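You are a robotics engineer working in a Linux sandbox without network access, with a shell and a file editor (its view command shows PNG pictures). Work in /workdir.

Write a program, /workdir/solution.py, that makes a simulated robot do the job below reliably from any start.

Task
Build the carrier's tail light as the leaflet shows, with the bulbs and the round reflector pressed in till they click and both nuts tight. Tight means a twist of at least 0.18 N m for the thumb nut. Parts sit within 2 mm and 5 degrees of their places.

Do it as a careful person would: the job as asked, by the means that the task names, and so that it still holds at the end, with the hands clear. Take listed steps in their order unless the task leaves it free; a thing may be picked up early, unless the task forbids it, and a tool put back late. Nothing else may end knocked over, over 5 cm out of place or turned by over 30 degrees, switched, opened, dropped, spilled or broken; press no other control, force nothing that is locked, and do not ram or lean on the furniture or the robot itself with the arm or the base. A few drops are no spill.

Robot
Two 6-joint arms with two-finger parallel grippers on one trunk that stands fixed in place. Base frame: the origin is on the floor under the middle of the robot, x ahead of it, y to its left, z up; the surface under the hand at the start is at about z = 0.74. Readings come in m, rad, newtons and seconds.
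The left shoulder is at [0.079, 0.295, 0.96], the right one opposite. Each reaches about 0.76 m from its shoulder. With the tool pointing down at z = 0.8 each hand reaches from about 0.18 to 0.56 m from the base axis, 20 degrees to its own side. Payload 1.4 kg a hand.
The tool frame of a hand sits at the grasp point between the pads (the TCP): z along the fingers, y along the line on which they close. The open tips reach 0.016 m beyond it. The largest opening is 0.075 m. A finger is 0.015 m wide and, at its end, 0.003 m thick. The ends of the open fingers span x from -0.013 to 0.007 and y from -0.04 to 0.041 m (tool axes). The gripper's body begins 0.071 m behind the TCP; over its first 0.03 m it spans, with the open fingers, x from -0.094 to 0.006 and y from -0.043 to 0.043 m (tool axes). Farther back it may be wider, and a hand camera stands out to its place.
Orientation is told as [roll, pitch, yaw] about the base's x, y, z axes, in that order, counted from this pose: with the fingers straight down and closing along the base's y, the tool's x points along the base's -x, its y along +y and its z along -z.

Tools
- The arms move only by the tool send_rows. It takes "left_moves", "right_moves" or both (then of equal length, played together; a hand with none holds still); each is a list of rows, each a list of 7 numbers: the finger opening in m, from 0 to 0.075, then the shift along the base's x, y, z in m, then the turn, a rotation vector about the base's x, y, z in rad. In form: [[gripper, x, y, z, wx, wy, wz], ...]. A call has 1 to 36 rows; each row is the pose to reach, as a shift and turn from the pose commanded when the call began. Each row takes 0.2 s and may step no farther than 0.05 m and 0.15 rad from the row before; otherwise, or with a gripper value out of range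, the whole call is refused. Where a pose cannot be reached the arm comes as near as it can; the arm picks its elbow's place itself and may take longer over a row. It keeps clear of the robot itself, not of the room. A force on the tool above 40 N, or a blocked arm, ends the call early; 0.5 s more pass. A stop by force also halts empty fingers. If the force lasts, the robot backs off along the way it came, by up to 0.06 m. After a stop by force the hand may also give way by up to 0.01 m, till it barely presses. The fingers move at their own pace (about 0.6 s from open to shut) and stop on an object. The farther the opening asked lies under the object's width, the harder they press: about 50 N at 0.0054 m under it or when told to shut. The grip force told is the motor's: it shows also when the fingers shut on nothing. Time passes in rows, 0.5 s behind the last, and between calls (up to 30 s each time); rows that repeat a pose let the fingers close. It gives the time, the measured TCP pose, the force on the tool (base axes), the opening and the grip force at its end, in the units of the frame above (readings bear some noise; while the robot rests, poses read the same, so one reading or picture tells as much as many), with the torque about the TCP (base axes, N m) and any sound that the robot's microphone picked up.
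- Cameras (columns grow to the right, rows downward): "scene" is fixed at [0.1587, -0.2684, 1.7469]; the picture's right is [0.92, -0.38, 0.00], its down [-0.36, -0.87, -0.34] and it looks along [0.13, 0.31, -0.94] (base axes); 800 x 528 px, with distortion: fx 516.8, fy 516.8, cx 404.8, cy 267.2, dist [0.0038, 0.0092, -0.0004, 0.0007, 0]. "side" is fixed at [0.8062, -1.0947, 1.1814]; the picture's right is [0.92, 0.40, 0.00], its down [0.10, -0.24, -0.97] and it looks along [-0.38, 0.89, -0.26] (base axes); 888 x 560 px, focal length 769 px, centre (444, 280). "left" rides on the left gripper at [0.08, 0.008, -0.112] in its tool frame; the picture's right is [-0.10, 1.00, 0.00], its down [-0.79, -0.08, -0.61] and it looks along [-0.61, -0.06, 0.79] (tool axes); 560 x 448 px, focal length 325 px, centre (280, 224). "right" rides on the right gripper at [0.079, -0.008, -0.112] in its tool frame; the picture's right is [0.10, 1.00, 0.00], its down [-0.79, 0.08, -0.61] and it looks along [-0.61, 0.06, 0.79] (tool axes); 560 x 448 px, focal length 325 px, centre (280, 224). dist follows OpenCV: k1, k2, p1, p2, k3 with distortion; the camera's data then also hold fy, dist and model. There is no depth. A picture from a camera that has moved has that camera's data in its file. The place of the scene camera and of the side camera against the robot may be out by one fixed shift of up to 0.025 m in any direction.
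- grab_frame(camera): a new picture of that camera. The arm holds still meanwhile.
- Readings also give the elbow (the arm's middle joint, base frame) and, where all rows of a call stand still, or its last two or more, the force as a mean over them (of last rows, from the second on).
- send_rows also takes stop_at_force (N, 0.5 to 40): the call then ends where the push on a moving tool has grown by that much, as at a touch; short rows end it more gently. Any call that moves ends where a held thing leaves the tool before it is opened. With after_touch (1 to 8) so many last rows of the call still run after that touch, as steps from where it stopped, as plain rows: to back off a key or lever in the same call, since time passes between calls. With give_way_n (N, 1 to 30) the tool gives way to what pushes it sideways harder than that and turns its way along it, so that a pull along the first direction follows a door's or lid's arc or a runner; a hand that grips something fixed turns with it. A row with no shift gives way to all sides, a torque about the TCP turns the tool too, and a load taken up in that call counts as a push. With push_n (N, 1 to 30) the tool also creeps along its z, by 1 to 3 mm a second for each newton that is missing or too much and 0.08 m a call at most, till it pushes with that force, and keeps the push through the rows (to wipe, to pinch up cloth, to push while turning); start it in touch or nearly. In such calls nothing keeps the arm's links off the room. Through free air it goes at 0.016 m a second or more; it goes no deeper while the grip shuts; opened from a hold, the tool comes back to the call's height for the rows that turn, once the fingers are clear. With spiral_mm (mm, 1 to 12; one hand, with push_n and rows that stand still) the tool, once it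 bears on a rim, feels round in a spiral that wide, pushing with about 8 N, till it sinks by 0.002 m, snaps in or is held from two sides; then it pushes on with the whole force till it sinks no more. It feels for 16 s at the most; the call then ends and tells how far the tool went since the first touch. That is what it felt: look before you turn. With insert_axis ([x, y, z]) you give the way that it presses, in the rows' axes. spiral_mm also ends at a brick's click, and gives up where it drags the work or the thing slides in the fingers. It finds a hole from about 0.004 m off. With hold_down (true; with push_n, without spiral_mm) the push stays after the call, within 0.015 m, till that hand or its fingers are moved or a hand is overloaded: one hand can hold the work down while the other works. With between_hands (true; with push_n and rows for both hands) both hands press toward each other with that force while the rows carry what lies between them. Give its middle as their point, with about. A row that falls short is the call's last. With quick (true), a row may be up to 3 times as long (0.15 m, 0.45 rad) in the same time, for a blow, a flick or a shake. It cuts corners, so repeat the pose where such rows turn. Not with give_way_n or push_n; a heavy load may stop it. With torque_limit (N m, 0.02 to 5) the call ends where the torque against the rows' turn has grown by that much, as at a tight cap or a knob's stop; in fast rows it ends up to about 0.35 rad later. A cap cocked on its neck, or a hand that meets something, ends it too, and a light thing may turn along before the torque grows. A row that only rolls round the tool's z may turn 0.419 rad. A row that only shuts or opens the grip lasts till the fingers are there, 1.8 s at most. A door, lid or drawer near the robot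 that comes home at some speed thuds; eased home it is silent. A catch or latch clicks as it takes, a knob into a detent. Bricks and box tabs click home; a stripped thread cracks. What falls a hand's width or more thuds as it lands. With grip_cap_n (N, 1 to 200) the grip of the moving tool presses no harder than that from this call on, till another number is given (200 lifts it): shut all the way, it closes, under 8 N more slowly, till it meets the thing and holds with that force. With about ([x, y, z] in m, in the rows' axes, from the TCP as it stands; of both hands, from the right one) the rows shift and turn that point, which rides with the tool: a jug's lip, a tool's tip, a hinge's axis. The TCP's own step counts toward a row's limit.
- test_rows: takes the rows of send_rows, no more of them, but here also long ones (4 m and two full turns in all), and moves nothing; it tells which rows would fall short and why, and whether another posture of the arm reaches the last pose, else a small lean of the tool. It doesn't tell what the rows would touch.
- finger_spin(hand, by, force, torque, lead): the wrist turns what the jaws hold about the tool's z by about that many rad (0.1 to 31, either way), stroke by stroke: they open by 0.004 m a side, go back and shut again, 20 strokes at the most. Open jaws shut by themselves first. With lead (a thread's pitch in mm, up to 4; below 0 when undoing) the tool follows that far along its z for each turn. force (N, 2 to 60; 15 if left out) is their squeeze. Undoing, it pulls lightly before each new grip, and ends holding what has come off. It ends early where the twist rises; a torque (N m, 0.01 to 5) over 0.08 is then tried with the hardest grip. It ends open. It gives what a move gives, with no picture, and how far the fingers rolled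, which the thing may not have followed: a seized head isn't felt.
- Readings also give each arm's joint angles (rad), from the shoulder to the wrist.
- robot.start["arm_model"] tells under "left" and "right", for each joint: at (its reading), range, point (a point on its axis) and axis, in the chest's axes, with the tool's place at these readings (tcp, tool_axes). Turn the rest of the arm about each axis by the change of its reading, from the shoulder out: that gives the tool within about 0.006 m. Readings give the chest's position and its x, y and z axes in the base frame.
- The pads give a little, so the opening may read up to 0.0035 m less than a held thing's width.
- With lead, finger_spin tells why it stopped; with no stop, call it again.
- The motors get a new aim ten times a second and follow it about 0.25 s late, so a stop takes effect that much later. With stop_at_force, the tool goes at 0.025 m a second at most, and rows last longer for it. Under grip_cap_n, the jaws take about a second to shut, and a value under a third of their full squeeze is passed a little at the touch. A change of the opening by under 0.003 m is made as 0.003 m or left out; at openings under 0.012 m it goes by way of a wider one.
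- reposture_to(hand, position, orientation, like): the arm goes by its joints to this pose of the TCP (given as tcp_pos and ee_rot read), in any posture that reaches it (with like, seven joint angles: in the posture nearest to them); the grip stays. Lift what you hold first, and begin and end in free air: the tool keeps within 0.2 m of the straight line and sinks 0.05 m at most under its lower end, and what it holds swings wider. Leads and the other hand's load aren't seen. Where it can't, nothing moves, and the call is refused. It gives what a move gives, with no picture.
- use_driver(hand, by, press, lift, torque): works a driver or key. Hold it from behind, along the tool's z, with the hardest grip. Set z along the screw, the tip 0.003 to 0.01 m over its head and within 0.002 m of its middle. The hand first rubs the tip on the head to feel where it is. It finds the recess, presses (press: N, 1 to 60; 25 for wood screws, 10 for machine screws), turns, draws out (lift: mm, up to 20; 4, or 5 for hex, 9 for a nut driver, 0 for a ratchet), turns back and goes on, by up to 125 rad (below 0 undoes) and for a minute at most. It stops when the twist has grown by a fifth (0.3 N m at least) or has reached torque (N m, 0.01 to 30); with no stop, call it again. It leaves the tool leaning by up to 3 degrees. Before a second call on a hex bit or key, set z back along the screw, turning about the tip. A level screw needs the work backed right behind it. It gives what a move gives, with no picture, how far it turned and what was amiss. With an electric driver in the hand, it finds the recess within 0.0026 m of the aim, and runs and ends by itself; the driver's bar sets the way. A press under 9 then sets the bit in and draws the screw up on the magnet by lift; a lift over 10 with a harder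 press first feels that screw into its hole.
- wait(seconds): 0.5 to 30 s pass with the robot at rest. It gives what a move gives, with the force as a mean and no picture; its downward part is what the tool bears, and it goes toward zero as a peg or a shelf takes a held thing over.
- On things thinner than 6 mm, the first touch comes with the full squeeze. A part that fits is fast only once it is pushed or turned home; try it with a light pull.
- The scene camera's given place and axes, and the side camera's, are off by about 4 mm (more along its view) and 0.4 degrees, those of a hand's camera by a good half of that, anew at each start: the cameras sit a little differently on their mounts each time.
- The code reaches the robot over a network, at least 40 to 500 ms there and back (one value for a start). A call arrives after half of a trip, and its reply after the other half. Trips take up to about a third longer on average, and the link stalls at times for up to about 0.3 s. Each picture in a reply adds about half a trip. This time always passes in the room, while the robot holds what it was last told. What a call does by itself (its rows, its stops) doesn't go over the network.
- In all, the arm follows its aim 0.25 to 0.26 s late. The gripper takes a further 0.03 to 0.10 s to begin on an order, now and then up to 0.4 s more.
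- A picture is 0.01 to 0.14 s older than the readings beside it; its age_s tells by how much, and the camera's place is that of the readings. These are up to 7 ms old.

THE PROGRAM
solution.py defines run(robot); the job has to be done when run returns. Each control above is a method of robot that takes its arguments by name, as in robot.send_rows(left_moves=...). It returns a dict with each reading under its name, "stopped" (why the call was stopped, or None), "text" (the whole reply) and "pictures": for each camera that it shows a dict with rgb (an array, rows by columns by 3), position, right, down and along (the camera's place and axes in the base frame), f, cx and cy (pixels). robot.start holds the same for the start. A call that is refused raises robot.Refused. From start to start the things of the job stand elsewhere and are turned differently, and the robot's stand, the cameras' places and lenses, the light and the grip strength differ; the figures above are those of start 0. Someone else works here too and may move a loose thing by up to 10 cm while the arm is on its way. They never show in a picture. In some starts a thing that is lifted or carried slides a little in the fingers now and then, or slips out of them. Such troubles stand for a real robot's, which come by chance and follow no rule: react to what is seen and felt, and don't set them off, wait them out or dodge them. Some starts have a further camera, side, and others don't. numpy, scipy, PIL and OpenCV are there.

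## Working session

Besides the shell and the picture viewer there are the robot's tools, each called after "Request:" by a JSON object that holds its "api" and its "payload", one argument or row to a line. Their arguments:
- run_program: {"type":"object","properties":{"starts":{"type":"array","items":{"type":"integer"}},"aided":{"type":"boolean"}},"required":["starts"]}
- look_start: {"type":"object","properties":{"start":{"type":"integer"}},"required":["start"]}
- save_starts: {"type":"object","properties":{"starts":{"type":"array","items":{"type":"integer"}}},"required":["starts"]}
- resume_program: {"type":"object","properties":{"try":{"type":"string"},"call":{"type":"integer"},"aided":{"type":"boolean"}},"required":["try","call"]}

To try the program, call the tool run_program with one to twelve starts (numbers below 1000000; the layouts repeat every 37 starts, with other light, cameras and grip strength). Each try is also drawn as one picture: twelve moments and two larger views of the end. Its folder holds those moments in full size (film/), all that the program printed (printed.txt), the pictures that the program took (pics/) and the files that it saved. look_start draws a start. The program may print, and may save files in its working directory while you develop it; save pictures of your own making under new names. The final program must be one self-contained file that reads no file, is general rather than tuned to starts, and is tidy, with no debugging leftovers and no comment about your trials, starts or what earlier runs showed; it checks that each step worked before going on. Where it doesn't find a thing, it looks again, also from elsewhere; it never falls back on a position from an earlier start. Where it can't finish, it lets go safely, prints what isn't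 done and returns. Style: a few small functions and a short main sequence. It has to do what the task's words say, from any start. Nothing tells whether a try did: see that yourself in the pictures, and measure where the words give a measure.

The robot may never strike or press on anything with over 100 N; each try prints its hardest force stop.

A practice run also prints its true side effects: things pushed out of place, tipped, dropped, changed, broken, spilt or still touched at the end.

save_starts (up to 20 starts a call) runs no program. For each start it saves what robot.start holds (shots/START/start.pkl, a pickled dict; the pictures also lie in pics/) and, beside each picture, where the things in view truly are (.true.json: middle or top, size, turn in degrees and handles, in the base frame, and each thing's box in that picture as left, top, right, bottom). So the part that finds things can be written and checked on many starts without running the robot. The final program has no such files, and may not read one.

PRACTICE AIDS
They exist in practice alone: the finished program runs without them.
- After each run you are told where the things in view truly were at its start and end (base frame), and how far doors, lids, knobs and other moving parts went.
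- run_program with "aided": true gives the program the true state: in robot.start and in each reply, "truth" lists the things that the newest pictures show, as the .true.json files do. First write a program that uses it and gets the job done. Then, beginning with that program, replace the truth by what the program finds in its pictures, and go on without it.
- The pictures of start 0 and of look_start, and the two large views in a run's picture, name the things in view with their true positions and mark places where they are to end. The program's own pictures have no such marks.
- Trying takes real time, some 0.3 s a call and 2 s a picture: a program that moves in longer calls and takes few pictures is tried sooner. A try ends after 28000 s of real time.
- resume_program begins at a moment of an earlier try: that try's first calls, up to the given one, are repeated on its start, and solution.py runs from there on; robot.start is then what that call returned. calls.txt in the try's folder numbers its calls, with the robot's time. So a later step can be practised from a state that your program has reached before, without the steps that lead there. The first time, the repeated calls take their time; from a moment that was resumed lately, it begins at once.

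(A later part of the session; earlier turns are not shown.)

```bash
cd /workdir && cat src/d_finding.py src/e_arm.py
```

```text
from c_vision import *


# ------------------------------------------------------------------ finding the loose parts

# The tilts (degrees) at which each kind of part can rest, on the flat or across the board's edge.
RESTS = {'cup': (0, 24, 72, 180), 'bulb': (0, 90), 'lens': (0, 14, 93, 180), 'nut': (0, 60, 90, 180),
         'reflector': (0, 25, 180)}
# Kind and colour in the order of the search: their number, and the circles (height, radius) that they show.
KIT = {('bezel', ''): (1, []),
       ('lens', 'red'): (3, [(48, 22.5)]), ('lens', 'orange'): (1, [(48, 22.5)]), ('lens', 'white'): (1, [(48, 22.5)]),
       ('reflector', 'red'): (1, [(17, 19)]), ('nut', 'brass'): (2, [(17, 12)]),
       ('bulb', 'white'): (5, [(10, 9.7), (27, 9.7)]), ('cup', 'chrome'): (5, [(22, 17), (14, 14)])}


def ramp(value, low, high):
    return np.clip((value - low) / (high - low), 0, 1)


@lru_cache(maxsize=20)
def colour_cue(view, colour, radius):
    """For each pixel, how much it looks like part of a thing of this colour and size, from 0 to 1."""
    red, green, blue = np.moveaxis(view.smooth.astype(np.float32) + 5, -1, 0)
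    redness, yellowness = 1 - green / red, 1 - blue / green
    if colour == 'red':
        return ramp(redness, 0.55, 0.65)
    if colour == 'orange':
        return ramp(yellowness, 0.5, 0.65) * ramp(redness, 0.2, 0.3) * ramp(redness, 0.7, 0.6)
    if colour == 'brass':
        return ramp(yellowness - redness, 0.12, 0.25) * ramp(redness, 0.45, 0.35) * ramp(redness, -0.12, -0.04)
    if colour == 'white':
        width = np.ones(int(3 * radius * view.f / max(view.eye[2] - BOARD, 0.12)), np.uint8)
        around = cv2.morphologyEx(np.where(view.open, blue, 260), cv2.MORPH_OPEN, np.outer(width, width))
        return ramp(blue / around, 1.07, 1.27) * ramp(yellowness, 0.22, 0.15)
    return ramp(redness, 0.55, 0.45)


def resting(kind, place, tilt, heading):
    """The part with its middle over the place and its lowest point as high as the place."""
    shape, pose = SHAPES[kind], turn(Z, heading) @ turn(Y, tilt)
    if kind == 'bezel':
        return Part(kind, shift(place) @ pose)
    pose[:3, 3] = place - pose[:3, 2] * shape.height / 2
    pose[2, 3] = place[2] + (shape.section @ [np.sin(tilt), -np.cos(tilt)]).max()
    return Part(kind, pose)


def rests(kind, place):
    """The ways in which a part may lie at the place: on each of the levels there, or in a seat."""
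    yield from (Part(kind, shift(seat)) for seat in SEATS[kind] if norm((place - seat)[:2]) < 0.02)
    under = FIXTURE_SOLIDS[distance(place * [1, 1, 0], FIXTURE_SOLIDS) < 0]
    levels = {*ground(place + ring_edge(0, 0, 0, 12 * MM)[:, :3]), *under[under[:, 2] > 0.01, 6]}
    for level, tilt in itertools.product(levels, np.array(RESTS[kind]) * DEG):
        count = 1 + int(20 * np.sin(tilt) + 0.5)
        yield from (resting(kind, np.r_[place[:2], level], tilt, 2 * np.pi * k / count) for k in range(count))


def rest_doubt(part):
    """How far a part that was guessed so may be off: hardly in tilt if it stands square."""
    tilt = 1 if abs(part.axis[2]) > 0.995 else 5
    return doubt_of(np.array([3, 3, 0.5 + 0.4 * tilt]), np.array([tilt, tilt, 10]))


def worth(view, points):
    """How good the view is for each of these points; zero where it doesn't show them."""
    sight = view.eye - points
    return view.sees(points) * unit(sight)[..., 2] ** 2 / (norm(sight) + 0.1) ** 2


def best_views(views, place, solids, count=4):
    around = place + 15 * MM * np.array([0 * X, X, -X, Y, -Y])
    worths = [(worth(view, around) * ~hidden(around, view.eye, solids)).mean() for view in views]
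    return [views[k] for k in np.argsort(worths)[::-1][:count] if worths[k] > 0.25 * max(worths)]


def likeness(part, views, offsets=np.zeros((1, 3)), solids=None, every=1):
    """How well the part's lines lie along the views' edges if it is shifted by each offset: the mean
    (up to 1), and the sum of what each point has over chance."""
    total, count = 0, 3
    for view in views:
        points, directions = (rows[::every] for rows in part.lines(view.eye))
        shown = slice(None) if solids is None else ~hidden(points, view.eye, solids)
        pixels, normals = view.project(points[shown], directions[shown])
        moved = pixels[:, None] + view.pixels(part.middle + offsets) - view.pixels(part.middle)
        x, y = np.moveaxis(np.clip(moved + 0.5, 0, np.array(view.open.shape[::-1]) - 1).astype(int), -1, 0)
        total += (view.broad_edges if every > 1 else view.edges)[y, x, direction_index(normals)[:, None]].sum(0) / 100
        count += 0.8 * view.open[y, x].sum(0, dtype=int) + 0.2 * len(pixels)
    return total / count, total - 0.2 * count


def best_shifts(parts, views, offsets):
    """Each part shifted to where it fits the views best; the best first."""
    scores = np.array([likeness(part, views, offsets, every=2)[1] for part in parts])
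    return [parts[k].at(shift(offsets[scores[k].argmax()]) @ parts[k].pose) for k in np.argsort(-scores.max(1))]


def colour_share(part, views):
    """How much of the part's coloured end has that colour in the views."""
    size = part.shape
    core = carry(part.pose, np.vstack([ring_edge(0, 0, z * size.height, size.radius / 2)[:, :3] for z in (0.6, 0.85)]))
    shares = [view.sample(colour_cue(view, part.colour, size.radius), view.pixels(core))[view.sees(core)] for view in views]
    return np.concatenate([[0], *shares]).mean()


def sunk(part):
    """Whether the part would be inside the board or something fixed on it."""
    low = part.middle[2] < 0.772 and part.kind not in ('bezel', 'reflector')
    return low and distance(part.middle, FIXTURE_SOLIDS).min() < 5.5 * MM


def belief(part, views, solids=None):
    """How sure it is that the part lies so, up to 1, and the weight of that evidence."""
    colour = ramp(colour_share(part, views), -0.1, 0.4) if part.colour else 1
    return np.ravel(likeness(part, views, solids=solids)) * colour * (not sunk(part))


def identify(part, views, solids, span=12 * MM):
    """The belief in, and the pose of, the part as it fits best near where it is thought to be."""
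    steps = np.arange(-span, span + MM, 2 * MM)
    if part.kind == 'bezel':
        guesses = [part.at(part.pose @ spin) for spin in turn(Z, np.arange(-4, 5) * DEG)]
    else:
        views = best_views(views, part.middle + part.shape.height / 2 * Z, solids)
        solids = solids[distance(part.middle, solids) < 0.09]
        guesses = [part, *(part.at(rest.pose) for rest in rests(part.kind, part.middle))]
    if not views:
        return 0, part
    guesses = [part, *best_shifts(guesses, views, grid(steps, steps, 0))[:6]]
    parts = [fit_part(guess, views, rest_doubt(guess), solids, (4, 3, 2, 2)) for guess in guesses]
    best = max(parts, key=lambda option: belief(option, views, solids)[1])
    return belief(best, views, solids)[0], best


def promise(kind, colour, places, views, known):
    """For each place, how much the views show a round thing there, of this size and colour and not yet known."""
    around = np.arange(16) * np.pi / 8
    rays, ways = np.c_[np.cos(around), np.sin(around)], np.arange(16) % 8
    circles = np.array(KIT[kind, colour][1]) * MM
    rims, cores, weights = np.zeros((3, len(circles), len(places))) + np.array([0, 0, 0.5])[:, None, None]
    for view in views:
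        new = view.open.copy()
        for part in known:
            view.blot(new, part.lines(view.eye)[0], 2)
        cue = cv2.blur(colour_cue(view, colour, SHAPES[kind].radius) * new, (7, 7))
        edges = cv2.GaussianBlur(view.broad_edges.astype(np.float32) * new[..., None], (0, 0), 1.0) / 100
        for k, (height, radius) in enumerate(circles):
            seen = view.sample(new, view.pixels(places + height * Z)) > 0
            points = places[seen] + height * Z
            pixels, weight = view.pixels(points)[:, None], worth(view, points)
            spokes = rays * (radius * view.f / norm(view.eye - points))[:, None, None]
            x, y = np.moveaxis(np.clip(pixels + spokes + 0.5, 0, np.array(new.shape[::-1]) - 1).astype(int), -1, 0)
            rims[k, seen] += weight * edges[y, x, ways].mean(1)
            cores[k, seen] += weight * view.sample(cue, pixels + spokes[:, ::4] / 2).mean(1)
            weights[k, seen] += weight
    return (np.maximum(rims, 0) * cores / weights ** 2).max(0)


def apart(part, others):
    return all(distance(part.middle, np.array([other.solid()]))[0] > 4 * MM for other in others)


def search(kind, colour, places, views, known, tries):
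    """The parts of one kind and colour that may lie at the places, with the belief in each; the surest first."""
    solids = np.array([*FIXTURE_SOLIDS, *(part.solid() for part in known)])
    if kind == 'bezel':
        xs, ys = np.arange(-0.17, 0.24, 0.004), np.arange(-0.14, 0.14, 0.004)
        guesses = [find_flat(kind, best_views(views, places.mean(0), solids), xs, ys, z, np.arange(-40, 41, 2))
                   for z in (BOARD, BEZEL_REST[2])]
        return [max((identify(guess, views, solids) for guess in guesses), key=lambda option: option[0])]
    hope, options, found = promise(kind, colour, places, views, known), [], []
    while len(options) < tries and hope.max() > 0.02:
        place = places[hope.argmax()]
        hope[norm(places - place) < 0.6 * SHAPES[kind].radius + 0.012] = 0
        options.append(identify(replace(resting(kind, place, 0, 0), colour=colour), views, solids))
    for score, part in sorted(options, key=lambda option: -option[0]):
        if score > 0.15 and apart(part, known + [other for _, other in found]):
            found.append((score, part))
    return found


def find_flat(kind, views, xs, ys, z, turns):
    """The leaflet or the bezel, standing at one of these places and turns, fitted to the views."""
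    options = []
    for spin in turn(Z, turns * DEG):
        places, score = grid(xs, ys, z), 0
        for view in views:
            points, directions = (rows[::4] for rows in Part(kind, shift(places.mean(0)) @ spin).lines(view.eye))
            ways = direction_index(view.project(points, directions)[1])
            score += sum(view.sample(view.broad_edges[..., k], view.pixels(places + point - places.mean(0))).astype(int)
                         for k, point in zip(ways, points))
        options.append((score.max(), shift(places[score.argmax()]) @ spin))
    guess = Part(kind, max(options, key=lambda option: option[0])[1])
    return fit_part(guess, views, doubt_of(np.array([5, 5, 1]), np.array([0.3, 0.3, 2])), FIXTURE_SOLIDS)
from d_finding import *


# ------------------------------------------------------------------ one arm, calibrated as it goes

WIDE = 0.075
# How the true joint angles differ from their readings: joint, cause, expected size and its spread (mrad).
JOINT_ERRORS = [(1, 'zero', 3, 4), (2, 'zero', 1.5, 3), (3, 'zero', 0, 45), (4, 'zero', 0, 35), (5, 'zero', 0, 45),
                (1, 'load', 1.0, 0.3), (2, 'load', 1.4, 0.4), (3, 'load', 5.7, 1.5), (4, 'load', 0.6, 0.4),
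                (3, 'slack', 2.3, 0.8), (4, 'slack', 2.8, 0.8), (3, 'angle', -0.8, 1), (4, 'angle', -2.3, 1),
                (0, 'way', -1.9, 0.5), (4, 'way', -1, 0.4), *((joint, 'here', 0, 1.2) for joint in range(6))]
FIRST_DOUBT = np.diag(np.r_[18, 18, 6, 6, 8, 15, 2.5, 2.5, 3, 3, 3, 3, [error[3] for error in JOINT_ERRORS]] * MM) ** 2
JOINT_NOISE = np.array([0.9, 0.6, 0.6, 0.7, 0.7, 0.7]) * MM
FRICTION = np.array([3.0, 6.0, 6.0, 3.5, 2.5, 3.0]) * MM
GIVE = np.array([12.5, 13.5, 14, 105, 101, 100]) * MM  # rad for each N m on a joint


class Trouble(Exception):
    """A step did not go as meant."""


class Arm:
    """Knows where its tool truly is. Its unknowns (the place of its shoulder, its camera's mount,
    the errors of its joints) are learnt from each picture of the board by a Kalman filter."""

    def __init__(self, robot, name):
        self.robot, self.name, self.side = robot, name, SIDES[name]
        self.base = np.eye(4)
        self.reply, self.opening = robot.start, WIDE
        self.mount = inverse(self.reading()) @ camera_pose(robot.start['pictures'][name])
        self.errors = np.r_[0, 0, 0, 0, -20, 0, np.zeros(6), [error[2] for error in JOINT_ERRORS]] * MM
        self.doubt = FIRST_DOUBT
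        self.q = self.aim = joints(self.reading(), self.side)
        self.way, self.sounds = np.zeros(6), []

    def read(self, what):
        return np.array(self.reply[f'{self.name}_{what}'])

    def reading(self):
        roll, pitch, yaw = self.read('ee_rot')
        return shift(self.read('tcp_pos')) @ turn(Z, yaw) @ turn(Y, pitch) @ turn(X, roll) @ DOWN

    def _causes(self, q):
        """How much each of the joint errors turns each joint."""
        poses = links(q, self.side)
        places, axes = poses[:6, :3, 3], np.einsum('kij,kj->ki', poses[:6, :3, :3], JOINT_AXES)
        masses = [(1, 1.0, places[1:3].mean(0)), (2, 0.8, places[2:4].mean(0)), (3, 0.4, places[4]),
                  (5, 0.8, carry(poses[6], np.array([-0.044, 0, -0.11]))[0])]
        load = sum(dot(np.cross(at - places, -9.8 * kg * Z), axes) * (np.arange(6) <= link) for link, kg, at in masses)
        causes = dict(zero=np.ones(6), here=np.ones(6), load=load, slack=np.tanh(10 * load), angle=q, way=self.way)
        return np.array([np.eye(6)[joint] * causes[cause][joint] for joint, cause, _, _ in JOINT_ERRORS]).T

    def _stand(self):
        shoulder = shift(SHOULDER * [1, self.side, 1])
        return nudge(self.base @ shoulder, self.errors[:6]) @ inverse(shoulder)

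    def _links(self):
        return self._stand() @ links(self.q + self._causes(self.q) @ self.errors[12:], self.side)

    def tool(self):
        return self._links()[6]

    def predict(self, path):
        """Where the tool truly is at these joint readings."""
        error = self._causes(path[-1]) @ self.errors[12:]
        return self._stand() @ np.array([links(q + error, self.side)[6] for q in path])

    def camera(self):
        """The camera's pose in the tool's frame."""
        return nudge(self.mount, self.errors[6:12])

    def solve(self, tools):
        """The joint readings at which the tool has these poses; for many at once, to a degree or so."""
        true = joints(inverse(self._stand()) @ tools, self.side)
        q = true - self._causes(self.q) @ self.errors[12:]
        if q.ndim == 1:
            q = true - self._causes(q) @ self.errors[12:]
        q[..., 2] *= true[..., 2] > 0
        return q

    def look(self, solids, held=None):
        """A picture with its camera's true pose; view.located tells whether the board confirmed it."""
        poses = self._links()
        tool, prior = poses[6], poses[6] @ self.camera()
        view = View(self.robot.grab_frame(camera=self.name)['pictures'][self.name], prior)
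        width = self.read('grip_width')
        for points in (finger_points(width, 1), finger_points(width, -1), BODY_POINTS + 10 * MM * Z):
            view.blot(view.open, carry(tool, points), 5)
        past_hand = view.open.copy()
        if held:
            view.blot(view.open, held.at(tool @ held.pose).lines(view.eye)[0], 5)

        def spins(axes, about):
            return np.c_[np.cross(axes, view.eye - about), axes].T

        by_joint = spins(np.einsum('kij,kj->ki', poses[:6, :3, :3], JOINT_AXES), poses[:6, :3, 3])
        by_mount = np.kron(np.eye(2), tool[:3, :3])
        effect = np.c_[np.eye(6)[:, :3], spins(np.eye(3), poses[0, :3, 3]), by_mount, by_joint @ self._causes(self.q)]
        noise = (by_joint * JOINT_NOISE ** 2) @ by_joint.T + doubt_of(0.3, 0.05)
        for known in (self.doubt, self.doubt + 0.15 * FIRST_DOUBT):
            doubt = effect @ known @ effect.T + noise
            spread = locate_camera(view, doubt, solids)
            view.located = spread is not None
            if view.located:
                gain = known @ effect.T @ inverse(doubt)
                self.errors = self.errors + gain @ between(prior, view.pose)
                self.doubt = known - gain @ (doubt - spread) @ gain.T
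                break
        view.open, view.tool = past_hand, view.pose @ inverse(self.camera())
        return view

    def note(self, reply):
        """Takes in the readings after a call."""
        self.reply, before = reply, self.q
        self.sounds += [line for line in reply['text'].splitlines() if 'heard' in line]
        self.q = joints(self.reading(), self.side)
        self.way = np.clip(self.way + (self.q - before) / (3 * MM), -1, 1)
        kept = np.r_[np.ones(len(self.errors) - 6), np.full(6, np.exp(-abs(self.q - before).max() / 0.3))]
        self.errors, self.doubt = kept * self.errors, np.outer(kept, kept) * self.doubt + (1 - kept ** 2) * FIRST_DOUBT
        stretch = np.diff(ramp(np.array([before[2], self.q[2]]), 0.95, 0.3))
        outward = 5 * MM * stretch * np.array([np.cos(self.q[0]), np.sin(self.q[0])])
        self.doubt[:2, :2] += np.outer(outward, outward)  # the readings of a stretched arm are less true
        return reply

    def send(self, path, **options):
        """Aims the joints at each row of path in turn."""
        aims = [self.aim]
        for q in path:
            step = between(*(links(end, self.side)[6] for end in (aims[-1], q)))
            aims += [*np.linspace(aims[-1], q, int(max(norm(step[:3]) / 0.047, norm(step[3:]) / 0.14)) + 2)[1:]]
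        for first in range(0, len(aims) - 1, 36):
            now, *poses = (links(q, self.side)[6] for q in aims[first:first + 37])
            rows = [[self.opening, *map(float, between(now, pose))] for pose in poses]
            reply = self.note(self.robot.send_rows(**{f'{self.name}_moves': rows}, **options))
            self.aim = aims[first + len(rows)]
            if reply['stopped'] or 'out of reach' in reply['text']:
                self.aim = self.q
                raise Trouble(reply['stopped'] or 'a pose was out of reach')

    def follow(self, stops, pace=1.0, lead=0.0):
        """Takes the joints through the stops, aiming a little ahead of them against friction."""
        stops = np.array([self.q, *stops])
        dense = np.vstack([np.linspace(a, b, 12, endpoint=False) for a, b in zip(stops, stops[1:])] + [stops[-1]])
        tools = [links(q, self.side)[6] for q in dense]
        steps = np.array([between(a, b) for a, b in zip(tools, tools[1:])])
        sizes = [norm(steps[:, :3]) / 0.04, norm(steps[:, 3:]) / 0.125, abs(np.diff(dense, axis=0)).max(1) / 0.14]
        rows = np.r_[0, np.cumsum(np.max(sizes, 0) / pace + 1e-9)]
        marks = np.linspace(0, rows[-1], int(rows[-1]) + 2)
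        path = np.array([np.interp(marks, rows, joint) for joint in dense.T]).T
        ways = np.clip(self.way + np.diff(path, axis=0) * len(path) / (3 * MM), -1, 1)
        self.send(path[1:] + FRICTION * ways + lead)

    def fly(self, stops):
        """Follows the stops through free air and comes to rest, where the joints lie close to their aim."""
        self.follow(stops)
        for _ in range(4):
            before = self.q
            if abs(self.aim - before).max() > 0.025:
                self.note(self.robot.wait(seconds=0.5))
            if abs(self.q - before).max() < 0.004:
                break
        self.aim = self.q + np.clip(self.aim - self.q, -1.5 * FRICTION, 1.5 * FRICTION)

    def slide(self, step, pace=0.12):
        """Shifts the tool slowly in a straight line."""
        lead = np.clip(self.aim - self.q - FRICTION * self.way, -1.5 * FRICTION, 1.5 * FRICTION)
        self.follow([self.solve(shift(step * part) @ self.tool()) for part in (0.5, 1)], pace, lead)

    def _levers(self, points):
        """How points of the hand shift as each joint turns."""
        poses = self._links()
        axes = np.einsum('kij,kj->ki', poses[:6, :3, :3], JOINT_AXES)
        return np.cross(axes[:, None], carry(poses[6], points) - poses[:6, None, :3, 3])

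    def height(self, points, targets):
        return (carry(self.tool(), points) - targets)[:, 2].mean()

    def centre(self, points, targets):
        """Brings points of the hand right over their targets, by the wrist alone, which has the least friction."""
        for _ in range(6):
            miss = (targets - carry(self.tool(), points))[:, :2]
            if norm(miss).max() < 0.5 * MM + 0.03 * max(self.height(points, targets) - 6 * MM, 0):
                break
            step = np.r_[0, 0, 0, np.linalg.lstsq(self._levers(points)[3:, :, :2].reshape(3, -1).T, miss.ravel())[0]]
            slack = np.sign(step) * np.maximum(FRICTION - np.sign(step) * (self.aim - self.q), 0)
            self.send([self.aim + (abs(step) > MM) * (0.7 * slack + np.clip(0.9 * step, -0.04, 0.04))])

    def approach(self, points, targets):
        """Lowers points of the hand to their targets in short steps, centring them after each.
        Gives the height at which they stay over the targets."""
        stalls = 0
        for steps_left in range(10, -1, -1):
            self.centre(points, targets)
            height = self.height(points, targets)
            if height < 1.5 * MM or stalls > 1 or not steps_left:
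                return height
            self.slide(-(height - 0.5 * MM) / np.ceil(height / (12 * MM)) * Z)
            stalls += self.height(points, targets) > height - MM

    def press(self, tool, point, force):
        """Lets a point of the hand push down with this force, without drifting from that pose."""
        aim = self.solve(tool) - GIVE * self._levers(point)[:, 0, 2] * force
        self.send([*np.linspace(self.aim, aim, int(abs(aim - self.aim).max() / 0.025) + 2)[1:], aim])

    def relax(self):
        """Stops pushing on what the hand touches."""
        self.send([self.q + np.clip(self.aim - self.q, -FRICTION / 2, FRICTION / 2)])

    def grip(self, opening, **options):
        self.opening = float(np.clip(opening, 0, WIDE))
        self.send([self.aim] * 2, **options)
        return float(self.read('grip_width'))
```

```bash
cd /workdir && cat src/f_bench.py src/g_planning.py
```

```text
from e_arm import *


# ------------------------------------------------------------------ the bench: what stands where, and moving about it

SURE = {'lens': 0.45, 'reflector': 0.45, 'nut': 0.27, 'bulb': 0.36, 'cup': 0.25, 'bezel': 0.4}


class Bench:
    def __init__(self, robot):
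        self.robot = robot
        self.arms = [Arm(robot, name) for name in SIDES]
        self.arm = self.held = self.grasp = None
        self.parts, self.room, self.snags = [], list(FURNITURE), []

    def start(self):
        """Clears the fixed camera's view and finds the board and the leaflet in it."""
        for arm in self.arms:
            arm.fly([self.home(arm)])
        scene = self.robot.grab_frame(camera='scene')['pictures']['scene']
        base = find_board(scene)
        for arm in self.arms:
            arm.base = base
        view = View(scene, base @ camera_pose(scene))
        locate_camera(view, doubt_of(5, 0.5), FIXTURE_SOLIDS)
        leaflet = find_flat('leaflet', [view], np.arange(0.12, 0.34, 0.004), np.arange(-0.16, 0.16, 0.004), 0.746,
                            np.arange(-24, 25, 1.5))
        self.room += [leaflet.solid(), [*base[:2, 3], 0.175, 0.42, np.arctan2(*base[1::-1, 0]), 0, 0.875, 0]]
        self.parts = [Part('bezel', shift(BEZEL_REST))]

    def home(self, arm):
        return joints(shift([0.26, 0.47 * arm.side, 0.99]) @ turn(Z, 0.5 * arm.side) @ DOWN, arm.side)

    def solids(self, without=None):
        return np.array([*FIXTURE_SOLIDS, *(part.solid() for part in self.parts if part is not without)])

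    def clearance(self, tools, balls, without=None):
        """For each tool pose, the least distance (up to 25 mm) from the balls that ride with it to anything else."""
        points = carry(tools, balls[:, :3])
        gaps = np.full(points.shape[:-1], 0.025, np.float32)
        x, y, z = np.moveaxis(points, -1, 0).astype(np.float32, order='C')
        radii = np.broadcast_to(balls[:, 3].astype(np.float32), x.shape)
        for solid in np.array([*self.room, *self.solids(without)], np.float32):
            reach, top = norm(solid[2:4]) + solid[5] + 0.025, solid[6] + solid[2] * solid[7] + 0.025
            near = (z - radii < top) & (np.maximum(abs(x - solid[0]), abs(y - solid[1])) - radii < reach)
            gaps[near] = np.minimum(gaps[near], distance(points[near], solid[None])[:, 0] - radii[near])
        return gaps.min(-1)

    def holding(self):
        """The held part where it now is."""
        return self.held.at(self.arm.tool() @ self.held.pose)

    def balls(self, arm):
        return np.vstack([hand_balls(max(arm.opening, arm.read('grip_width')))] + [part.balls() for part in [self.held] if part])

    def use(self, arm):
        """Makes this the arm at work, once the other is out of its way."""
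        if self.arm not in (arm, None):
            self.travel(self.arm.predict([self.home(self.arm)])[0])
        self.arm = arm

    def travel(self, goal):
        """Takes the tool to goal through free air, over whatever is in the way."""
        arm, balls = self.arm, self.balls(self.arm)
        here, options = arm.tool(), []
        need = min(22 * MM, self.clearance(np.array([here, goal]), balls).min() - MM)

        def raised(tool, height):
            inward = unit((carry(arm.base, SHOULDER * [1, arm.side, 1])[0] - tool[:3, 3]) * [1, 1, 0])
            rise = max(height - tool[2, 3], 0)
            tools = shift(rise * (Z + np.outer([0, 0.3, 0.6, 1, 1.5], inward))) @ tool
            usable = (joint_room(arm.solve(tools)) > 0) & (self.clearance(tools, balls) >= need)
            return [tools[usable.argmax()]] if rise and usable.any() else []

        for height in (0, 0.84, 0.87, 0.91, 0.96, 1.02):
            stops = [arm.solve(tool) for tool in (*raised(here, height), *raised(goal, height), goal)]
            path = np.vstack([np.linspace(a, b, 14) for a, b in zip([arm.q, *stops], stops)])
            options.append((self.clearance(arm.predict(path), balls).min(), stops))
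            if options[-1][0] >= need:
                break
        arm.fly(max(options, key=lambda option: option[0])[1])

    def look(self):
        return self.arm.look(self.solids(), self.held)

    def look_at(self, point, away, arms=None, unlike=()):
        """A view of the point from about that far, as steep as an arm can get it, and not from where
        the views in unlike were taken."""
        leans = itertools.product(np.arange(-180, 180, 15), (-30, -15, 0, 15, 30, 45), (-20, 0, 20))
        attitudes = np.array([turn(Z, a * DEG) @ turn(Y, -b * DEG) @ turn(X, c * DEG) @ DOWN for a, b, c in leans])
        options = []
        for arm, extra in itertools.product(arms or self.arms, (0, 0.04)):
            aim = carry(arm.camera(), (away + extra) * Z - 0.75 * (away + extra - 0.2) * Y)[0]
            tools = shift(point) @ attitudes @ shift(-aim)
            q, sight = arm.solve(tools), unit((tools @ arm.camera())[:, :3, 3] - point)
            cost = angle(sight, Z) + 0.2 * abs(q - arm.q).max(1) + 0.1 * abs(q[:, 5]) + 0.25 * (arm is not self.arm)
            for view in unlike:
                cost += 3 * np.maximum(0.55 - angle(sight, unit(view.eye - point)), 0)
            usable = np.flatnonzero((joint_room(q) > 0.06) & (q[:, 2] > 0.4))
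            usable = usable[self.clearance(tools[usable], hand_balls(WIDE)) > 20 * MM]
            options += [(cost[k] + 8 * extra, arm, tools[k]) for k in usable]
        if not options:
            return None
        _, arm, tool = min(options, key=lambda option: option[0])
        self.use(arm)
        self.travel(tool)
        if arm.opening < WIDE:
            arm.grip(WIDE)
        return self.look()

    def survey(self, aside=0.0):
        """Views of the whole bench, each place in two or more."""
        views = []
        for arm in self.arms:
            places = [(-0.06, 0.1), (-0.18, 0.1), (-0.18, 0.31), (-0.06, 0.33), (0.06, 0.31), (0.18, 0.29),
                      (0.18, 0.1), (0.06, 0.1), (-0.06, 0.1)]
            views += [self.look_at(np.array([x + aside, (y - aside) * arm.side, BOARD]), 0.33, [arm]) for x, y in places][1:]
        return [view for view in views if view and view.located]

    def places(self):
        """Where on the board and the table round it a loose part may lie."""
        places = grid(np.arange(-0.25, 0.32, 0.003), np.arange(-0.44, 0.44, 0.003), 0)
        places[:, 2] = ground(places)
        for solid in np.array([*self.room, *self.solids()])[:, None]:
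            places = places[distance(places + 0.012 * Z, solid)[:, 0] > MM]
        return places

    def examine(self, part):
        """Whether two close views show the part about there. If so, its pose is put right."""
        views = []
        for point in part.marks[[0, -1]] + part.middle - part.pose[:3, 3]:
            views += filter(None, [self.look_at(point, 0.2, views and [self.arm], views)])
        score, seen = identify(part, views, self.solids(part))
        if score > SURE[part.kind]:
            part.pose = seen.pose
        return score > SURE[part.kind]

    def missing(self, kind, colour):
        return KIT[kind, colour][0] - sum((part.kind, part.colour) == (kind, colour) for part in self.parts)

    def take_stock(self, views, places):
        """Adds to the known parts those missing ones that the views show, after a closer look where in doubt."""
        for sort in filter(lambda sort: self.missing(*sort), KIT):
            for score, part in search(*sort, places, views, self.parts, 3 * self.missing(*sort) + 4):
                if self.missing(*sort) and (score > SURE[part.kind] + 0.1 or self.examine(part)) and apart(part, self.parts):
                    self.parts.append(part)

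    def find_missing(self, near=None):
        """Looks for the parts whose places aren't known: round a place, if one is given, and then all over."""
        if near is not None:
            views = [self.look_at(np.r_[near[:2], BOARD] + 0.06 * aside, 0.3) for aside in (X, Y, -X, -Y)]
            places = self.places()
            self.take_stock(list(filter(None, views)), places[norm((places - near)[:, :2]) < 0.15])
        for aside in (0, 0.035):
            if any(self.missing(*sort) for sort in KIT):
                self.take_stock(self.survey(aside), self.places())
from f_bench import *


# ------------------------------------------------------------------ choosing how to hold a part, and with which arm

# Where the fingers take each kind: the height along its axis and its width there.
WAISTS = {'cup': (18.5, 36.6), 'bulb': (27.5, 18.6), 'lens': (38, 45.4), 'nut': (14.5, 24.4), 'reflector': (13.5, 40),
          'bezel': (5, 58)}
# The tilts (degrees) at which a part falls back upright when let go, and those at which it stays lying.
SET_DOWN = {'cup': ((0, 7.5, 15), (72,)), 'bulb': ((0, 5, 10), (90,)), 'lens': ((0, 7.5, 15), (93,)),
            'nut': ((0, 7.5, 15), (90,)), 'reflector': ((0,), (25,)), 'bezel': ((0,), ())}
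# How far over its seat a part is clear of all that it goes over or into, where it meets the close fit,
# and where it rests until it is pressed or screwed home (mm).
ENTRIES = {'cup': (12, 11.4, 0), 'bulb': (22, 11.4, 1), 'lens': (29, 6, 0), 'bezel': (46, 45, 0), 'nut': (12, 12, 6),
           'reflector': (12, 8, 1)}
HOVER, GAP = 30 * MM, 2.5 * MM


@dataclass
class Holds:
    """The ways to hold one kind of part: its pose in the hand, the width between the fingers, the hand's
    lean against its axis, and a cost for being less firm."""
    poses: np.ndarray
    widths: np.ndarray
    leans: np.ndarray
    costs: np.ndarray


@lru_cache
def holds(kind):
    waist, width = np.array(WAISTS[kind]) * MM
    grips = [(shift(-waist * Z), width, np.arange(-180, 180, 5) * DEG, 0)]
    if kind == 'bezel':
        grips = [(turn(Z, np.pi / 2) @ shift([0, along, -waist]), width, np.arange(-30, 31, 5) * DEG, 15 * abs(along))
                 for along in np.arange(-3, 4) * 0.028]
        grips += [(shift([0, web, -waist]), 11 * MM, np.arange(-45, 46, 5) * DEG, 1 + 15 * abs(web))
                  for web in (SOCKETS[1:] + SOCKETS[:-1]) / 2]
    if kind == 'bulb':
        length = SHAPES[kind].height
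        grips += [(turn(X, np.pi / 2) @ shift(-length / 2 * Z), length, np.arange(-180, 180, 10) * DEG, 1)]
    rows = [(shift([-MM, 0, depth]) @ DOWN @ turn(Y, lean) @ grip, width, lean, cost + 60 * (depth - 7 * MM))
            for grip, width, leans, cost in grips for lean in leans for depth in np.array([12.5, 10, 7.5]) * MM]
    return Holds(*map(np.array, zip(*rows)))


def stances(poses, hold, spins):
    """The poses of the tool at so many spins round the part, with the part so in the hand."""
    return poses[..., None, :, :] @ turn(Z, np.arange(spins) * 2 * np.pi / spins) @ inverse(hold)[..., None, :, :]


def room_at(bench, tools, width, part):
    """The room that the hand has at these poses, when it is just open."""
    balls = hand_balls(width + 2 * GAP)
    balls[:, 3] += 0.03 * norm(balls[:, :3] - 16 * MM * Z)
    return bench.clearance(tools, balls, part)


def hover_height(goal):
    return (ENTRIES[goal.kind][0] * goal.seated + 14) * MM


def efforts(bench, part, tools, widths, rise=HOVER):
    """How awkward each of the tool poses is for each arm; infinite where it can't be had."""
    costs, downward = np.full((2, *tools.shape[:-2]), np.inf), tools[..., 2, 2] < -0.45
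    for side, arm in enumerate(bench.arms):
        q, above = arm.solve(tools[downward]), arm.solve(shift(rise * Z) @ tools[downward])
        slack, bend = np.minimum(joint_room(q), joint_room(above)), np.minimum(q[:, 2], above[:, 2])
        cost = 0.5 * ramp(slack, 0.15, 0.02) + 1.5 * ramp(bend, 0.9, 0.2) ** 2 + 0.05 * abs(q[:, 5]) + 0.2 * q[:, 4] ** 2
        cost += 3 * ramp(slack, 0.07, 0) + 3 * ramp(bend, 0.6, 0.14)
        costs[side, downward] = np.where((slack > 0) & (bend > 0.14), cost, np.inf)
    for width in set(widths):
        usable = np.isfinite(costs).any(0) & (widths == width)[:, None]
        room = room_at(bench, tools[usable], width, part)
        costs[:, usable] += np.where(room > -2 * MM, ramp(room, 8 * MM, 0) ** 2 + 8 * ramp(room, 1.5 * MM, -2 * MM) ** 2, np.inf)
    for snag in bench.snags:
        costs += 3 * (norm(tools[..., :3, 3] - snag[:3, 3]) < 0.05) * ramp(dot(tools[..., :3, 0], snag[:3, 0]), 0.8, 0.95)
    return costs


def spins_of(part):
    return 2 if part.kind == 'bezel' else 36


def free_spots(bench, part, count=5):
    """Roomy, level places on the board, well apart."""
    long, spots = part.kind == 'bezel', []
    places = grid(np.arange(-0.16, 0.115, 0.01), np.arange(-0.3, 0.301, 0.01), BOARD)
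    places = places[abs(places[:, 1]) < BOARD_Y - 0.19 * long]
    spine = places[:, None] + np.outer(np.linspace(-0.16, 0.16, 9) if long else 0, Y) + 0.5 * MM * Z
    room = distance(spine, np.array([*bench.room[1:], *bench.solids(part)[1:]])).min((1, 2))
    need = Bezel.width / 2 if long else max(part.shape.radius, 0.018)
    merit = np.where(room > need + 6 * MM, np.minimum(room, 0.06) - 0.03 * norm(places[:, :2]), 0)
    while len(spots) < count and merit.max() > 0:
        spots.append(places[merit.argmax()])
        merit[norm(places - spots[-1]) < 0.09] = 0
    return spots


def lay_downs(part, spot):
    """The poses in which the part may be let go at the spot, by tilt and heading."""
    headings = [0] if part.kind == 'bezel' else np.arange(0, 360, 20) * DEG
    return np.array([[resting(part.kind, spot, tilt * DEG, heading).pose for heading in headings]
                     for tilt in sum(SET_DOWN[part.kind], ())])


def stopovers(bench, part):
    """Where the part may be set down to be taken anew. For each way of lying there: the poses that lead
    to it, the cost of putting it in each with each arm and hold, and that of taking it again."""
    ways, righting = holds(part.kind), SET_DOWN[part.kind][0]
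    for spot in free_spots(bench, part):
        poses = lay_downs(part, spot)
        costs = efforts(bench, part, stances(poses[:, :, None], ways.poses, 2), ways.widths).min(-1)
        upright = costs[:, :len(righting)] + np.array(righting)[:, None, None] / 12
        yield np.concatenate(poses[:len(righting)]), np.concatenate(upright.swapaxes(0, 1), 1), costs[:, 0].min(1)
        for k, heading in itertools.product(range(len(righting), len(poses)), range(poses.shape[1])):
            yield poses[k, [heading]], costs[:, k, [heading]], costs[:, k, heading]


@dataclass
class Plan:
    cost: float
    arm: Arm
    hold: np.ndarray
    width: float
    tool: np.ndarray
    goal: Part


def picking(bench, part):
    """For each arm and hold, the cost of taking the part and the best pose of the tool for it."""
    ways = holds(part.kind)
    tools = stances(part.pose, ways.poses, spins_of(part))
    costs = efforts(bench, part, tools, ways.widths)
    return costs.min(-1) + ways.costs, tools[np.arange(len(tools)), costs.argmin(-1)]


def seating(bench, part, seat):
    """For each arm and hold, the cost of putting the part into the seat."""
    ways = holds(part.kind)
    costs = efforts(bench, part, stances(seat.pose, ways.poses, spins_of(part)), ways.widths, hover_height(seat)).min(-1)
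    square = ways.leans ** 2 * {'nut': 20, 'bulb': 6}.get(part.kind, 3)
    return costs + square + 2 * seat.mishaps + np.where(ways.widths == ways.widths[0], 0, np.inf)


def plan(bench, part, seats):
    """How to take the part to one of the seats or, if that is awkward, to a place from where it goes
    better. With no seats: how to take it out of the way."""
    ways, (taking, tools) = holds(part.kind), picking(bench, part)
    onward, goals = np.full(taking.shape, np.inf), np.full(taking.shape, part)
    for seat in seats:
        costs = seating(bench, part, seat)
        goals[costs < onward], onward = seat, np.minimum(costs, onward)
    stops = list(stopovers(bench, part)) if (taking + onward).min() > 2.5 else []
    for poses, putting, retaking in stops * 3:
        by_stop = putting.min(1) + 1.5 + (retaking + ways.costs + (onward if seats else 0)).min()
        for side, k in np.argwhere(by_stop < onward):
            onward[side, k], goals[side, k] = by_stop[side, k], part.at(poses[putting[side, :, k].argmin()])
    side, k = np.unravel_index((taking + onward).argmin(), onward.shape)
    return Plan((taking + onward)[side, k], bench.arms[side], ways.poses[k], ways.widths[k], tools[side, k], goals[side, k])
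```

```bash
cd /workdir && cat src/h_skills.py src/i_job.py
```

```text
from g_planning import *


# ------------------------------------------------------------------ taking, setting down and seating a part

GRIPS = {'cup': 45, 'bulb': 40, 'lens': 25, 'nut': 40, 'reflector': 40, 'bezel': 200}
PADS, TIPS = 12 * MM * Z, 16 * MM * Z
NUT_OPENING, ENOUGH_TWIST = 32.5 * MM, 0.28


def opening_at(bench, tool, width, part=None):
    return min(width + 2 * GAP + np.clip(room_at(bench, tool[None], width, part)[0], -1.5 * MM, 9 * MM), WIDE)


def in_hand(bench, mm, degrees):
    """Looks where the held part sits between the fingers, in whose plane it may have shifted, turned or slid down."""
    view, solids, options = bench.look(), bench.solids(), []
    across = view.tool[:3, 1]
    plane = frame(0 * X, unit(across * across[2] - Z), across)[:3, :3]
    axes = np.kron(np.eye(2), plane)
    for slid in range(0, 9, 2):
        doubt = doubt_of(np.array([0.5, mm, 1 if slid else mm]), np.array([degrees + slid / 3, 0.6, 1]))
        guess = bench.held.at(shift(slid * MM * plane[:, 2]) @ view.tool @ bench.held.pose)
        seen = fit_part(guess, [view], axes @ doubt @ axes.T, solids, (3, 2, 2))
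        options.append((likeness(seen, [view], solids=solids)[0][0] - 0.02 * np.sqrt(slid), seen))
    bench.held.pose = inverse(view.tool) @ max(options, key=lambda option: option[0])[1].pose
    return view


def take(bench, part, way):
    arm = way.arm
    bench.use(arm)
    arm.opening = opening = opening_at(bench, way.tool, way.width, part)
    bench.travel(shift(HOVER * Z) @ way.tool)
    view, solids = bench.look(), bench.solids(part)
    seen = fit_part(part, [view], doubt_of(np.array([1.5, 1.5, 0.3]), 0.7), solids)
    if likeness(seen, [view], solids=solids)[0] < 0.4 * SURE[part.kind]:
        raise Trouble(f'the {part.kind} is not where it was')
    if arm.approach(PADS, carry(way.tool, PADS) + seen.middle - part.middle) > 4 * MM:
        raise Trouble(f'the fingers met something over the {part.kind}')
    if abs(arm.grip(0, grip_cap_n=GRIPS[part.kind]) - way.width + MM) > 4 * MM:
        arm.grip(opening)
        raise Trouble(f'the fingers missed the {part.kind}')
    bench.parts.remove(part)
    bench.held, bench.grasp = seen.at(inverse(arm.tool()) @ seen.pose), way
    bench.held.pose[1, 3] -= carry(bench.held.pose @ inverse(part.pose) @ way.tool, PADS)[0, 1]
    arm.slide(HOVER * Z, 0.3)
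    in_hand(bench, 0.6, 2)


def carrying(bench, poses, rise):
    """The poses of the tool that put the held part in each of these poses, and how awkward they are."""
    arm, tools = bench.arm, stances(poses, bench.held.pose, spins_of(bench.held))
    costs = efforts(bench, bench.held, tools, np.full(len(poses), bench.grasp.width), rise)[bench.arms.index(arm)]
    if not np.isfinite(costs).any():
        raise Trouble(f'the {bench.held.kind} sits wrong in the hand')
    return tools, costs + 0.1 * abs(arm.solve(tools) - arm.q).max(-1)


def hover(bench, goal):
    """Carries the held part to just over the goal, set as it is to lie there. Gives the places for its marks."""
    for _ in range(3):
        tools, costs = carrying(bench, goal.pose[None], hover_height(goal))
        bench.travel(shift(hover_height(goal) * Z) @ tools[0, costs.argmin()])
        in_hand(bench, 0.6, 2)
        if angle(bench.holding().axis, goal.axis) < 2.5 * DEG:
            break
    return goal.marks[norm(goal.marks - bench.holding().marks[0]).argsort()]


def let_go(bench):
    bench.arm.relax()
    bench.parts.append(bench.holding())
    bench.held = None
    bench.arm.grip(opening_at(bench, bench.arm.tool(), bench.grasp.width, bench.parts[-1]))
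    bench.arm.slide(HOVER * Z, 0.3)


def touch_down(bench, places):
    """Lowers the held part straight on until it rests; gives how far over its place that is."""
    arm, marks = bench.arm, bench.held.marks
    height = arm.height(marks, places)
    for _ in range(12):
        arm.slide(-np.clip(height + 3 * MM, 2 * MM, 10 * MM) * Z)
        before, height = height, arm.height(marks, places)
        if not 1.5 * MM < height < before - MM:
            break
    return height


def set_down(bench, goal):
    places = hover(bench, goal)
    bench.arm.approach(bench.held.marks, places + 4 * MM * Z)
    if touch_down(bench, places) > 10 * MM and bench.held.mishaps < 3:
        raise Trouble(f'the {goal.kind} met something on its way down')
    let_go(bench)


def put_aside(bench):
    """Sets the held part down wherever that goes best, or else back where it was taken from."""
    poses = np.reshape([lay_downs(bench.held, spot)[:, ::2] for spot in free_spots(bench, bench.held)], (-1, 4, 4))
    try:
        costs = carrying(bench, poses, HOVER)[1].min(1) + 1 - poses[:, 2, 2]
        set_down(bench, bench.held.at(poses[costs.argmin()]))
    except Trouble:
        if bench.held:
            bench.travel(shift(HOVER * Z) @ bench.grasp.tool)
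            touch_down(bench, carry(bench.grasp.tool, bench.held.marks))
            let_go(bench)


def insert(bench, seat):
    """Lowers the held part into its seat, aiming a little aside if it catches on the rim."""
    arm, places, (_, mouth, rest) = bench.arm, hover(bench, seat), np.outer(ENTRIES[seat.kind], MM * Z)
    for aside in (0 * X, X, Y, -X, -Y):
        if arm.approach(bench.held.marks, places + mouth + 4 * MM * Z) > 8 * MM:
            break
        in_hand(bench, 0.3, 0.5)
        for _ in range(3):
            arm.centre(bench.held.marks, places + mouth + 1.2 * MM * aside)
            arm.slide(-5 * MM * Z)
            if arm.height(bench.held.marks, places + mouth) < -3.5 * MM:
                if touch_down(bench, places + rest) < 7 * MM:
                    return let_go(bench)
                break
        arm.slide((7 * MM - arm.height(bench.held.marks, places + mouth)) * Z)
    seat.mishaps += 1
    raise Trouble(f'the {seat.kind} does not go into its seat')


# ------------------------------------------------------------------ making a seated part fast

def clicked(bench):
    """Whether one more click has been heard than the parts made fast so far account for."""
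    clicks = sum('snap' in sound for arm in bench.arms for sound in arm.sounds)
    return clicks > sum(part.seated and part.kind in ('bulb', 'reflector') for part in bench.parts)


def press_home(bench, part):
    """Presses on the part with the shut fingertips until it clicks."""
    top, leans = carry(part.pose, part.shape.height * Z), np.arange(-20, 21, 5) * DEG
    tools = stances(shift(top[0]), shift(TIPS) @ DOWN @ turn(Y, leans), 36)
    costs = efforts(bench, part, tools, 0 * leans) + 6 * leans[:, None] ** 2
    side, *best = np.unravel_index(costs.argmin(), costs.shape)
    arm, tool = bench.arms[side], tools[tuple(best)]
    bench.use(arm)
    arm.opening = 0.0
    bench.travel(shift(15 * MM * Z) @ tool)
    bench.look()
    arm.approach(TIPS, top + 4 * MM * Z)
    tool = shift((top - carry(arm.tool(), TIPS))[0]) @ arm.tool()
    for force in (4, 10, 16, 22, 28, 34):
        arm.press(tool, TIPS, force)
        if clicked(bench) or arm.height(TIPS, top) < -9 * MM:
            break
    empty = arm.height(TIPS, top) < -9 * MM
    arm.press(tool, TIPS, 0)
    arm.slide(HOVER * Z, 0.3)
    if not clicked(bench):
        if empty:
            bench.parts.remove(part)
        raise Trouble(f'the {part.kind} did not click')


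def stroke_of(bench, nut, seat):
    """The arm that can turn the nut farthest in one go, and the poses of its tool on the way, clockwise."""
    tools = stances(seat.pose, shift([-MM, 0, 10 * MM]) @ DOWN @ shift(-16 * MM * Z), 72)[::-1]
    costs = efforts(bench, nut, tools[:, None], np.full(72, NUT_OPENING - 2 * GAP), 15 * MM)[..., 0]
    runs = [(arm, list(run)) for arm, cost in zip(bench.arms, costs)
            for usable, run in itertools.groupby(np.arange(144) % 72, lambda k: cost[k] < 2) if usable]
    arm, run = max(runs, key=lambda option: len(option[1]), default=(None, []))
    if len(run) < 6:
        raise Trouble('there is no room to turn the nut')
    return arm, tools[run]


def tighten(arm, tools):
    """Turns slowly with the hardest grip. Gives the twist that was held over two steps."""
    arm.grip(0, grip_cap_n=200)
    lead, twists = arm.aim - arm.solve(tools[0]), [0, 0]
    for tool in tools[1:14]:
        arm.send([arm.solve(tool) + lead])
        twists.append(arm.read('ft_torque')[2])
        if min(twists[-2:]) > 1.2 * ENOUGH_TWIST:
            break
    arm.grip(NUT_OPENING)
    return np.minimum(twists[1:], twists[:-1]).max()


def screw_down(bench, nut, seat):
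    """Runs the nut down with a light grip, which slips when it is home, and then tightens it."""
    arm, tools = stroke_of(bench, nut, seat)
    bench.use(arm)
    arm.opening = NUT_OPENING
    bench.travel(shift(HOVER * Z) @ tools[0])
    bench.look()
    arm.approach(PADS, carry(tools[0], PADS))
    turns = max(nut.pose[2, 3] - seat.pose[2, 3], 0) / THREAD_PITCH + 1.5
    for _ in range(int(turns * 72 / (len(tools) - 1))):
        arm.grip(0, grip_cap_n=12)
        arm.follow([arm.solve(tool) for tool in tools[1:]])
        arm.grip(NUT_OPENING)
        arm.fly([arm.solve(tool) for tool in tools[::-1]])
    arm.approach(PADS, carry(tools[0], PADS))
    twist = tighten(arm, tools)
    arm.slide(HOVER * Z, 0.3)
    if not bench.examine(nut) or nut.pose[2, 3] > seat.pose[2, 3] + 3 * MM or twist < ENOUGH_TWIST:
        raise Trouble('the nut is not tight yet')
    print(f'nut tightened with {twist:.2f} N m')
from h_skills import *


# ------------------------------------------------------------------ the job

def leaflet_steps():
    """The seats that each step of the leaflet fills."""
    steps = [('cup', ['chrome'] * 5), ('bulb', ['white'] * 5), ('lens', ['orange', 'red', 'red', 'white', 'red']),
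             ('bezel', ['']), ('nut', ['brass'] * 2), ('reflector', ['red'])]
    return [[Part(kind, shift(place), colour, seated=True) for place, colour in zip(SEATS[kind], colours)]
            for kind, colours in steps]


def seats_for(part, seats):
    return [seat for seat in seats if (seat.kind, seat.colour) == (part.kind, part.colour)]


def sits_in(part, seat):
    """Whether the part is in the seat, though it may not be pressed or screwed home yet."""
    misses = part.marks[:, None] - seat.marks + part.shape.height * (part.axis - Z)
    return (norm(misses[..., :2]).min(1).max() < (1.7 if part.kind == 'cup' else 3) * MM and angle(part.axis, Z) < 8 * DEG
            and misses[..., 2].max() < (ENTRIES[part.kind][2] + 3.5) * MM)


def next_part(bench, seats):
    """The part to go on with: one that has just reached a seat, or else the easiest to take."""
    def loose():
        return [part for part in bench.parts if not part.seated and seats_for(part, seats)]

    def effort(part):
        if any(norm(part.middle - seat.middle) < 0.015 for seat in seats):
            return -1
        return min(picking(bench, part)[0].min(), 10) + 3 * (1 - part.axis[2]) + 4 * part.mishaps

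    if not loose():
        bench.find_missing()
    if not loose():
        bench.parts.append(replace(max(seats, key=lambda seat: seat.mishaps), seated=False))
    return min(loose(), key=effort)


def move_on(bench, part, seats):
    """Brings the part to a seat or nearer to one; where others hem it in, one of those is moved first."""
    way = plan(bench, part, seats_for(part, seats))
    others = [other for other in bench.parts if other is not part and not other.seated and other.kind != 'bezel']
    for other in sorted(others, key=lambda other: norm(other.middle - part.middle))[:3]:
        if way.cost > 14 and norm(other.middle - part.middle) < 0.12 and bench.examine(other):
            way, part = min((way, part), (plan(bench, other, []), other), key=lambda option: option[0].cost)
    if np.isinf(way.cost):
        raise Trouble(f'the {part.kind} is out of reach')
    take(bench, part, way)
    (insert if way.goal.seated else set_down)(bench, way.goal)


def advance(bench, part, seats):
    """Looks how the part lies and does what it needs next."""
    if not bench.examine(part):
        bench.parts.remove(part)
        return bench.find_missing(part.middle)
    seat = next((seat for seat in seats_for(part, seats) if sits_in(part, seat)), None)
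    if not seat:
        return move_on(bench, part, seats)
    if part.kind == 'nut':
        screw_down(bench, part, seat)
    elif part.kind in ('bulb', 'reflector') and not clicked(bench):
        press_home(bench, part)
    part.pose, part.seated = seat.pose, True
    seats.remove(seat)


def free_hand(bench):
    """After a mishap: puts down what the hand still holds, or looks for what it has lost, and lifts it clear."""
    arm, lost = bench.arm, None
    if bench.held and arm.grip(0) < bench.grasp.width / 2:
        lost, bench.held = bench.holding(), None
    elif not bench.held and not arm.opening and arm.read('grip_width') > 5 * MM:
        arm.grip(arm.read('grip_width') + 2 * GAP)
    if bench.clearance(arm.tool()[None], bench.balls(arm))[0] < 12 * MM:
        arm.slide(HOVER * Z, 0.3)
    if bench.held:
        in_hand(bench, 2, 3)
        put_aside(bench)
    if lost:
        bench.find_missing(lost.middle)


def fill(bench, seats):
    """Does one step of the leaflet, and strikes each seat off the list when it is done."""
    mishaps, upset = 0, False
    for _ in range(14 * len(seats) + 6):
        part = None
        try:
            if upset:
                free_hand(bench)
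            part, upset = next_part(bench, seats), False
            advance(bench, part, seats)
        except (Trouble, bench.robot.Refused) as trouble:
            print(f'trying again: {trouble}')
            mishaps, upset = mishaps + 1, True
            bench.snags = [*bench.snags, bench.arm.tool()][-4:] if part and part.mishaps else []
            for item in filter(None, (part, bench.held)):
                item.mishaps += 1
        if not seats or mishaps > 20:
            break
    bench.snags = []


def withdraw(bench):
    """Leaves nothing in the hands, and the hands clear of the work."""
    try:
        free_hand(bench)
    except (Trouble, bench.robot.Refused):
        if bench.held:
            touch_down(bench, bench.holding().marks * [1, 1, 0] + BOARD * Z)
            let_go(bench)
    bench.use(None)


def run(robot):
    bench, steps = Bench(robot), leaflet_steps()
    try:
        bench.start()
        bench.find_missing()
        for seats in steps:
            fill(bench, seats)
            if seats:
                break
        withdraw(bench)
    except (Trouble, robot.Refused) as trouble:
        print(f'stopping: {trouble}')
    undone = [seat.kind for seats in steps for seat in seats]
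    print('not done: ' + ', '.join(undone) if undone else 'the tail light is built')
```

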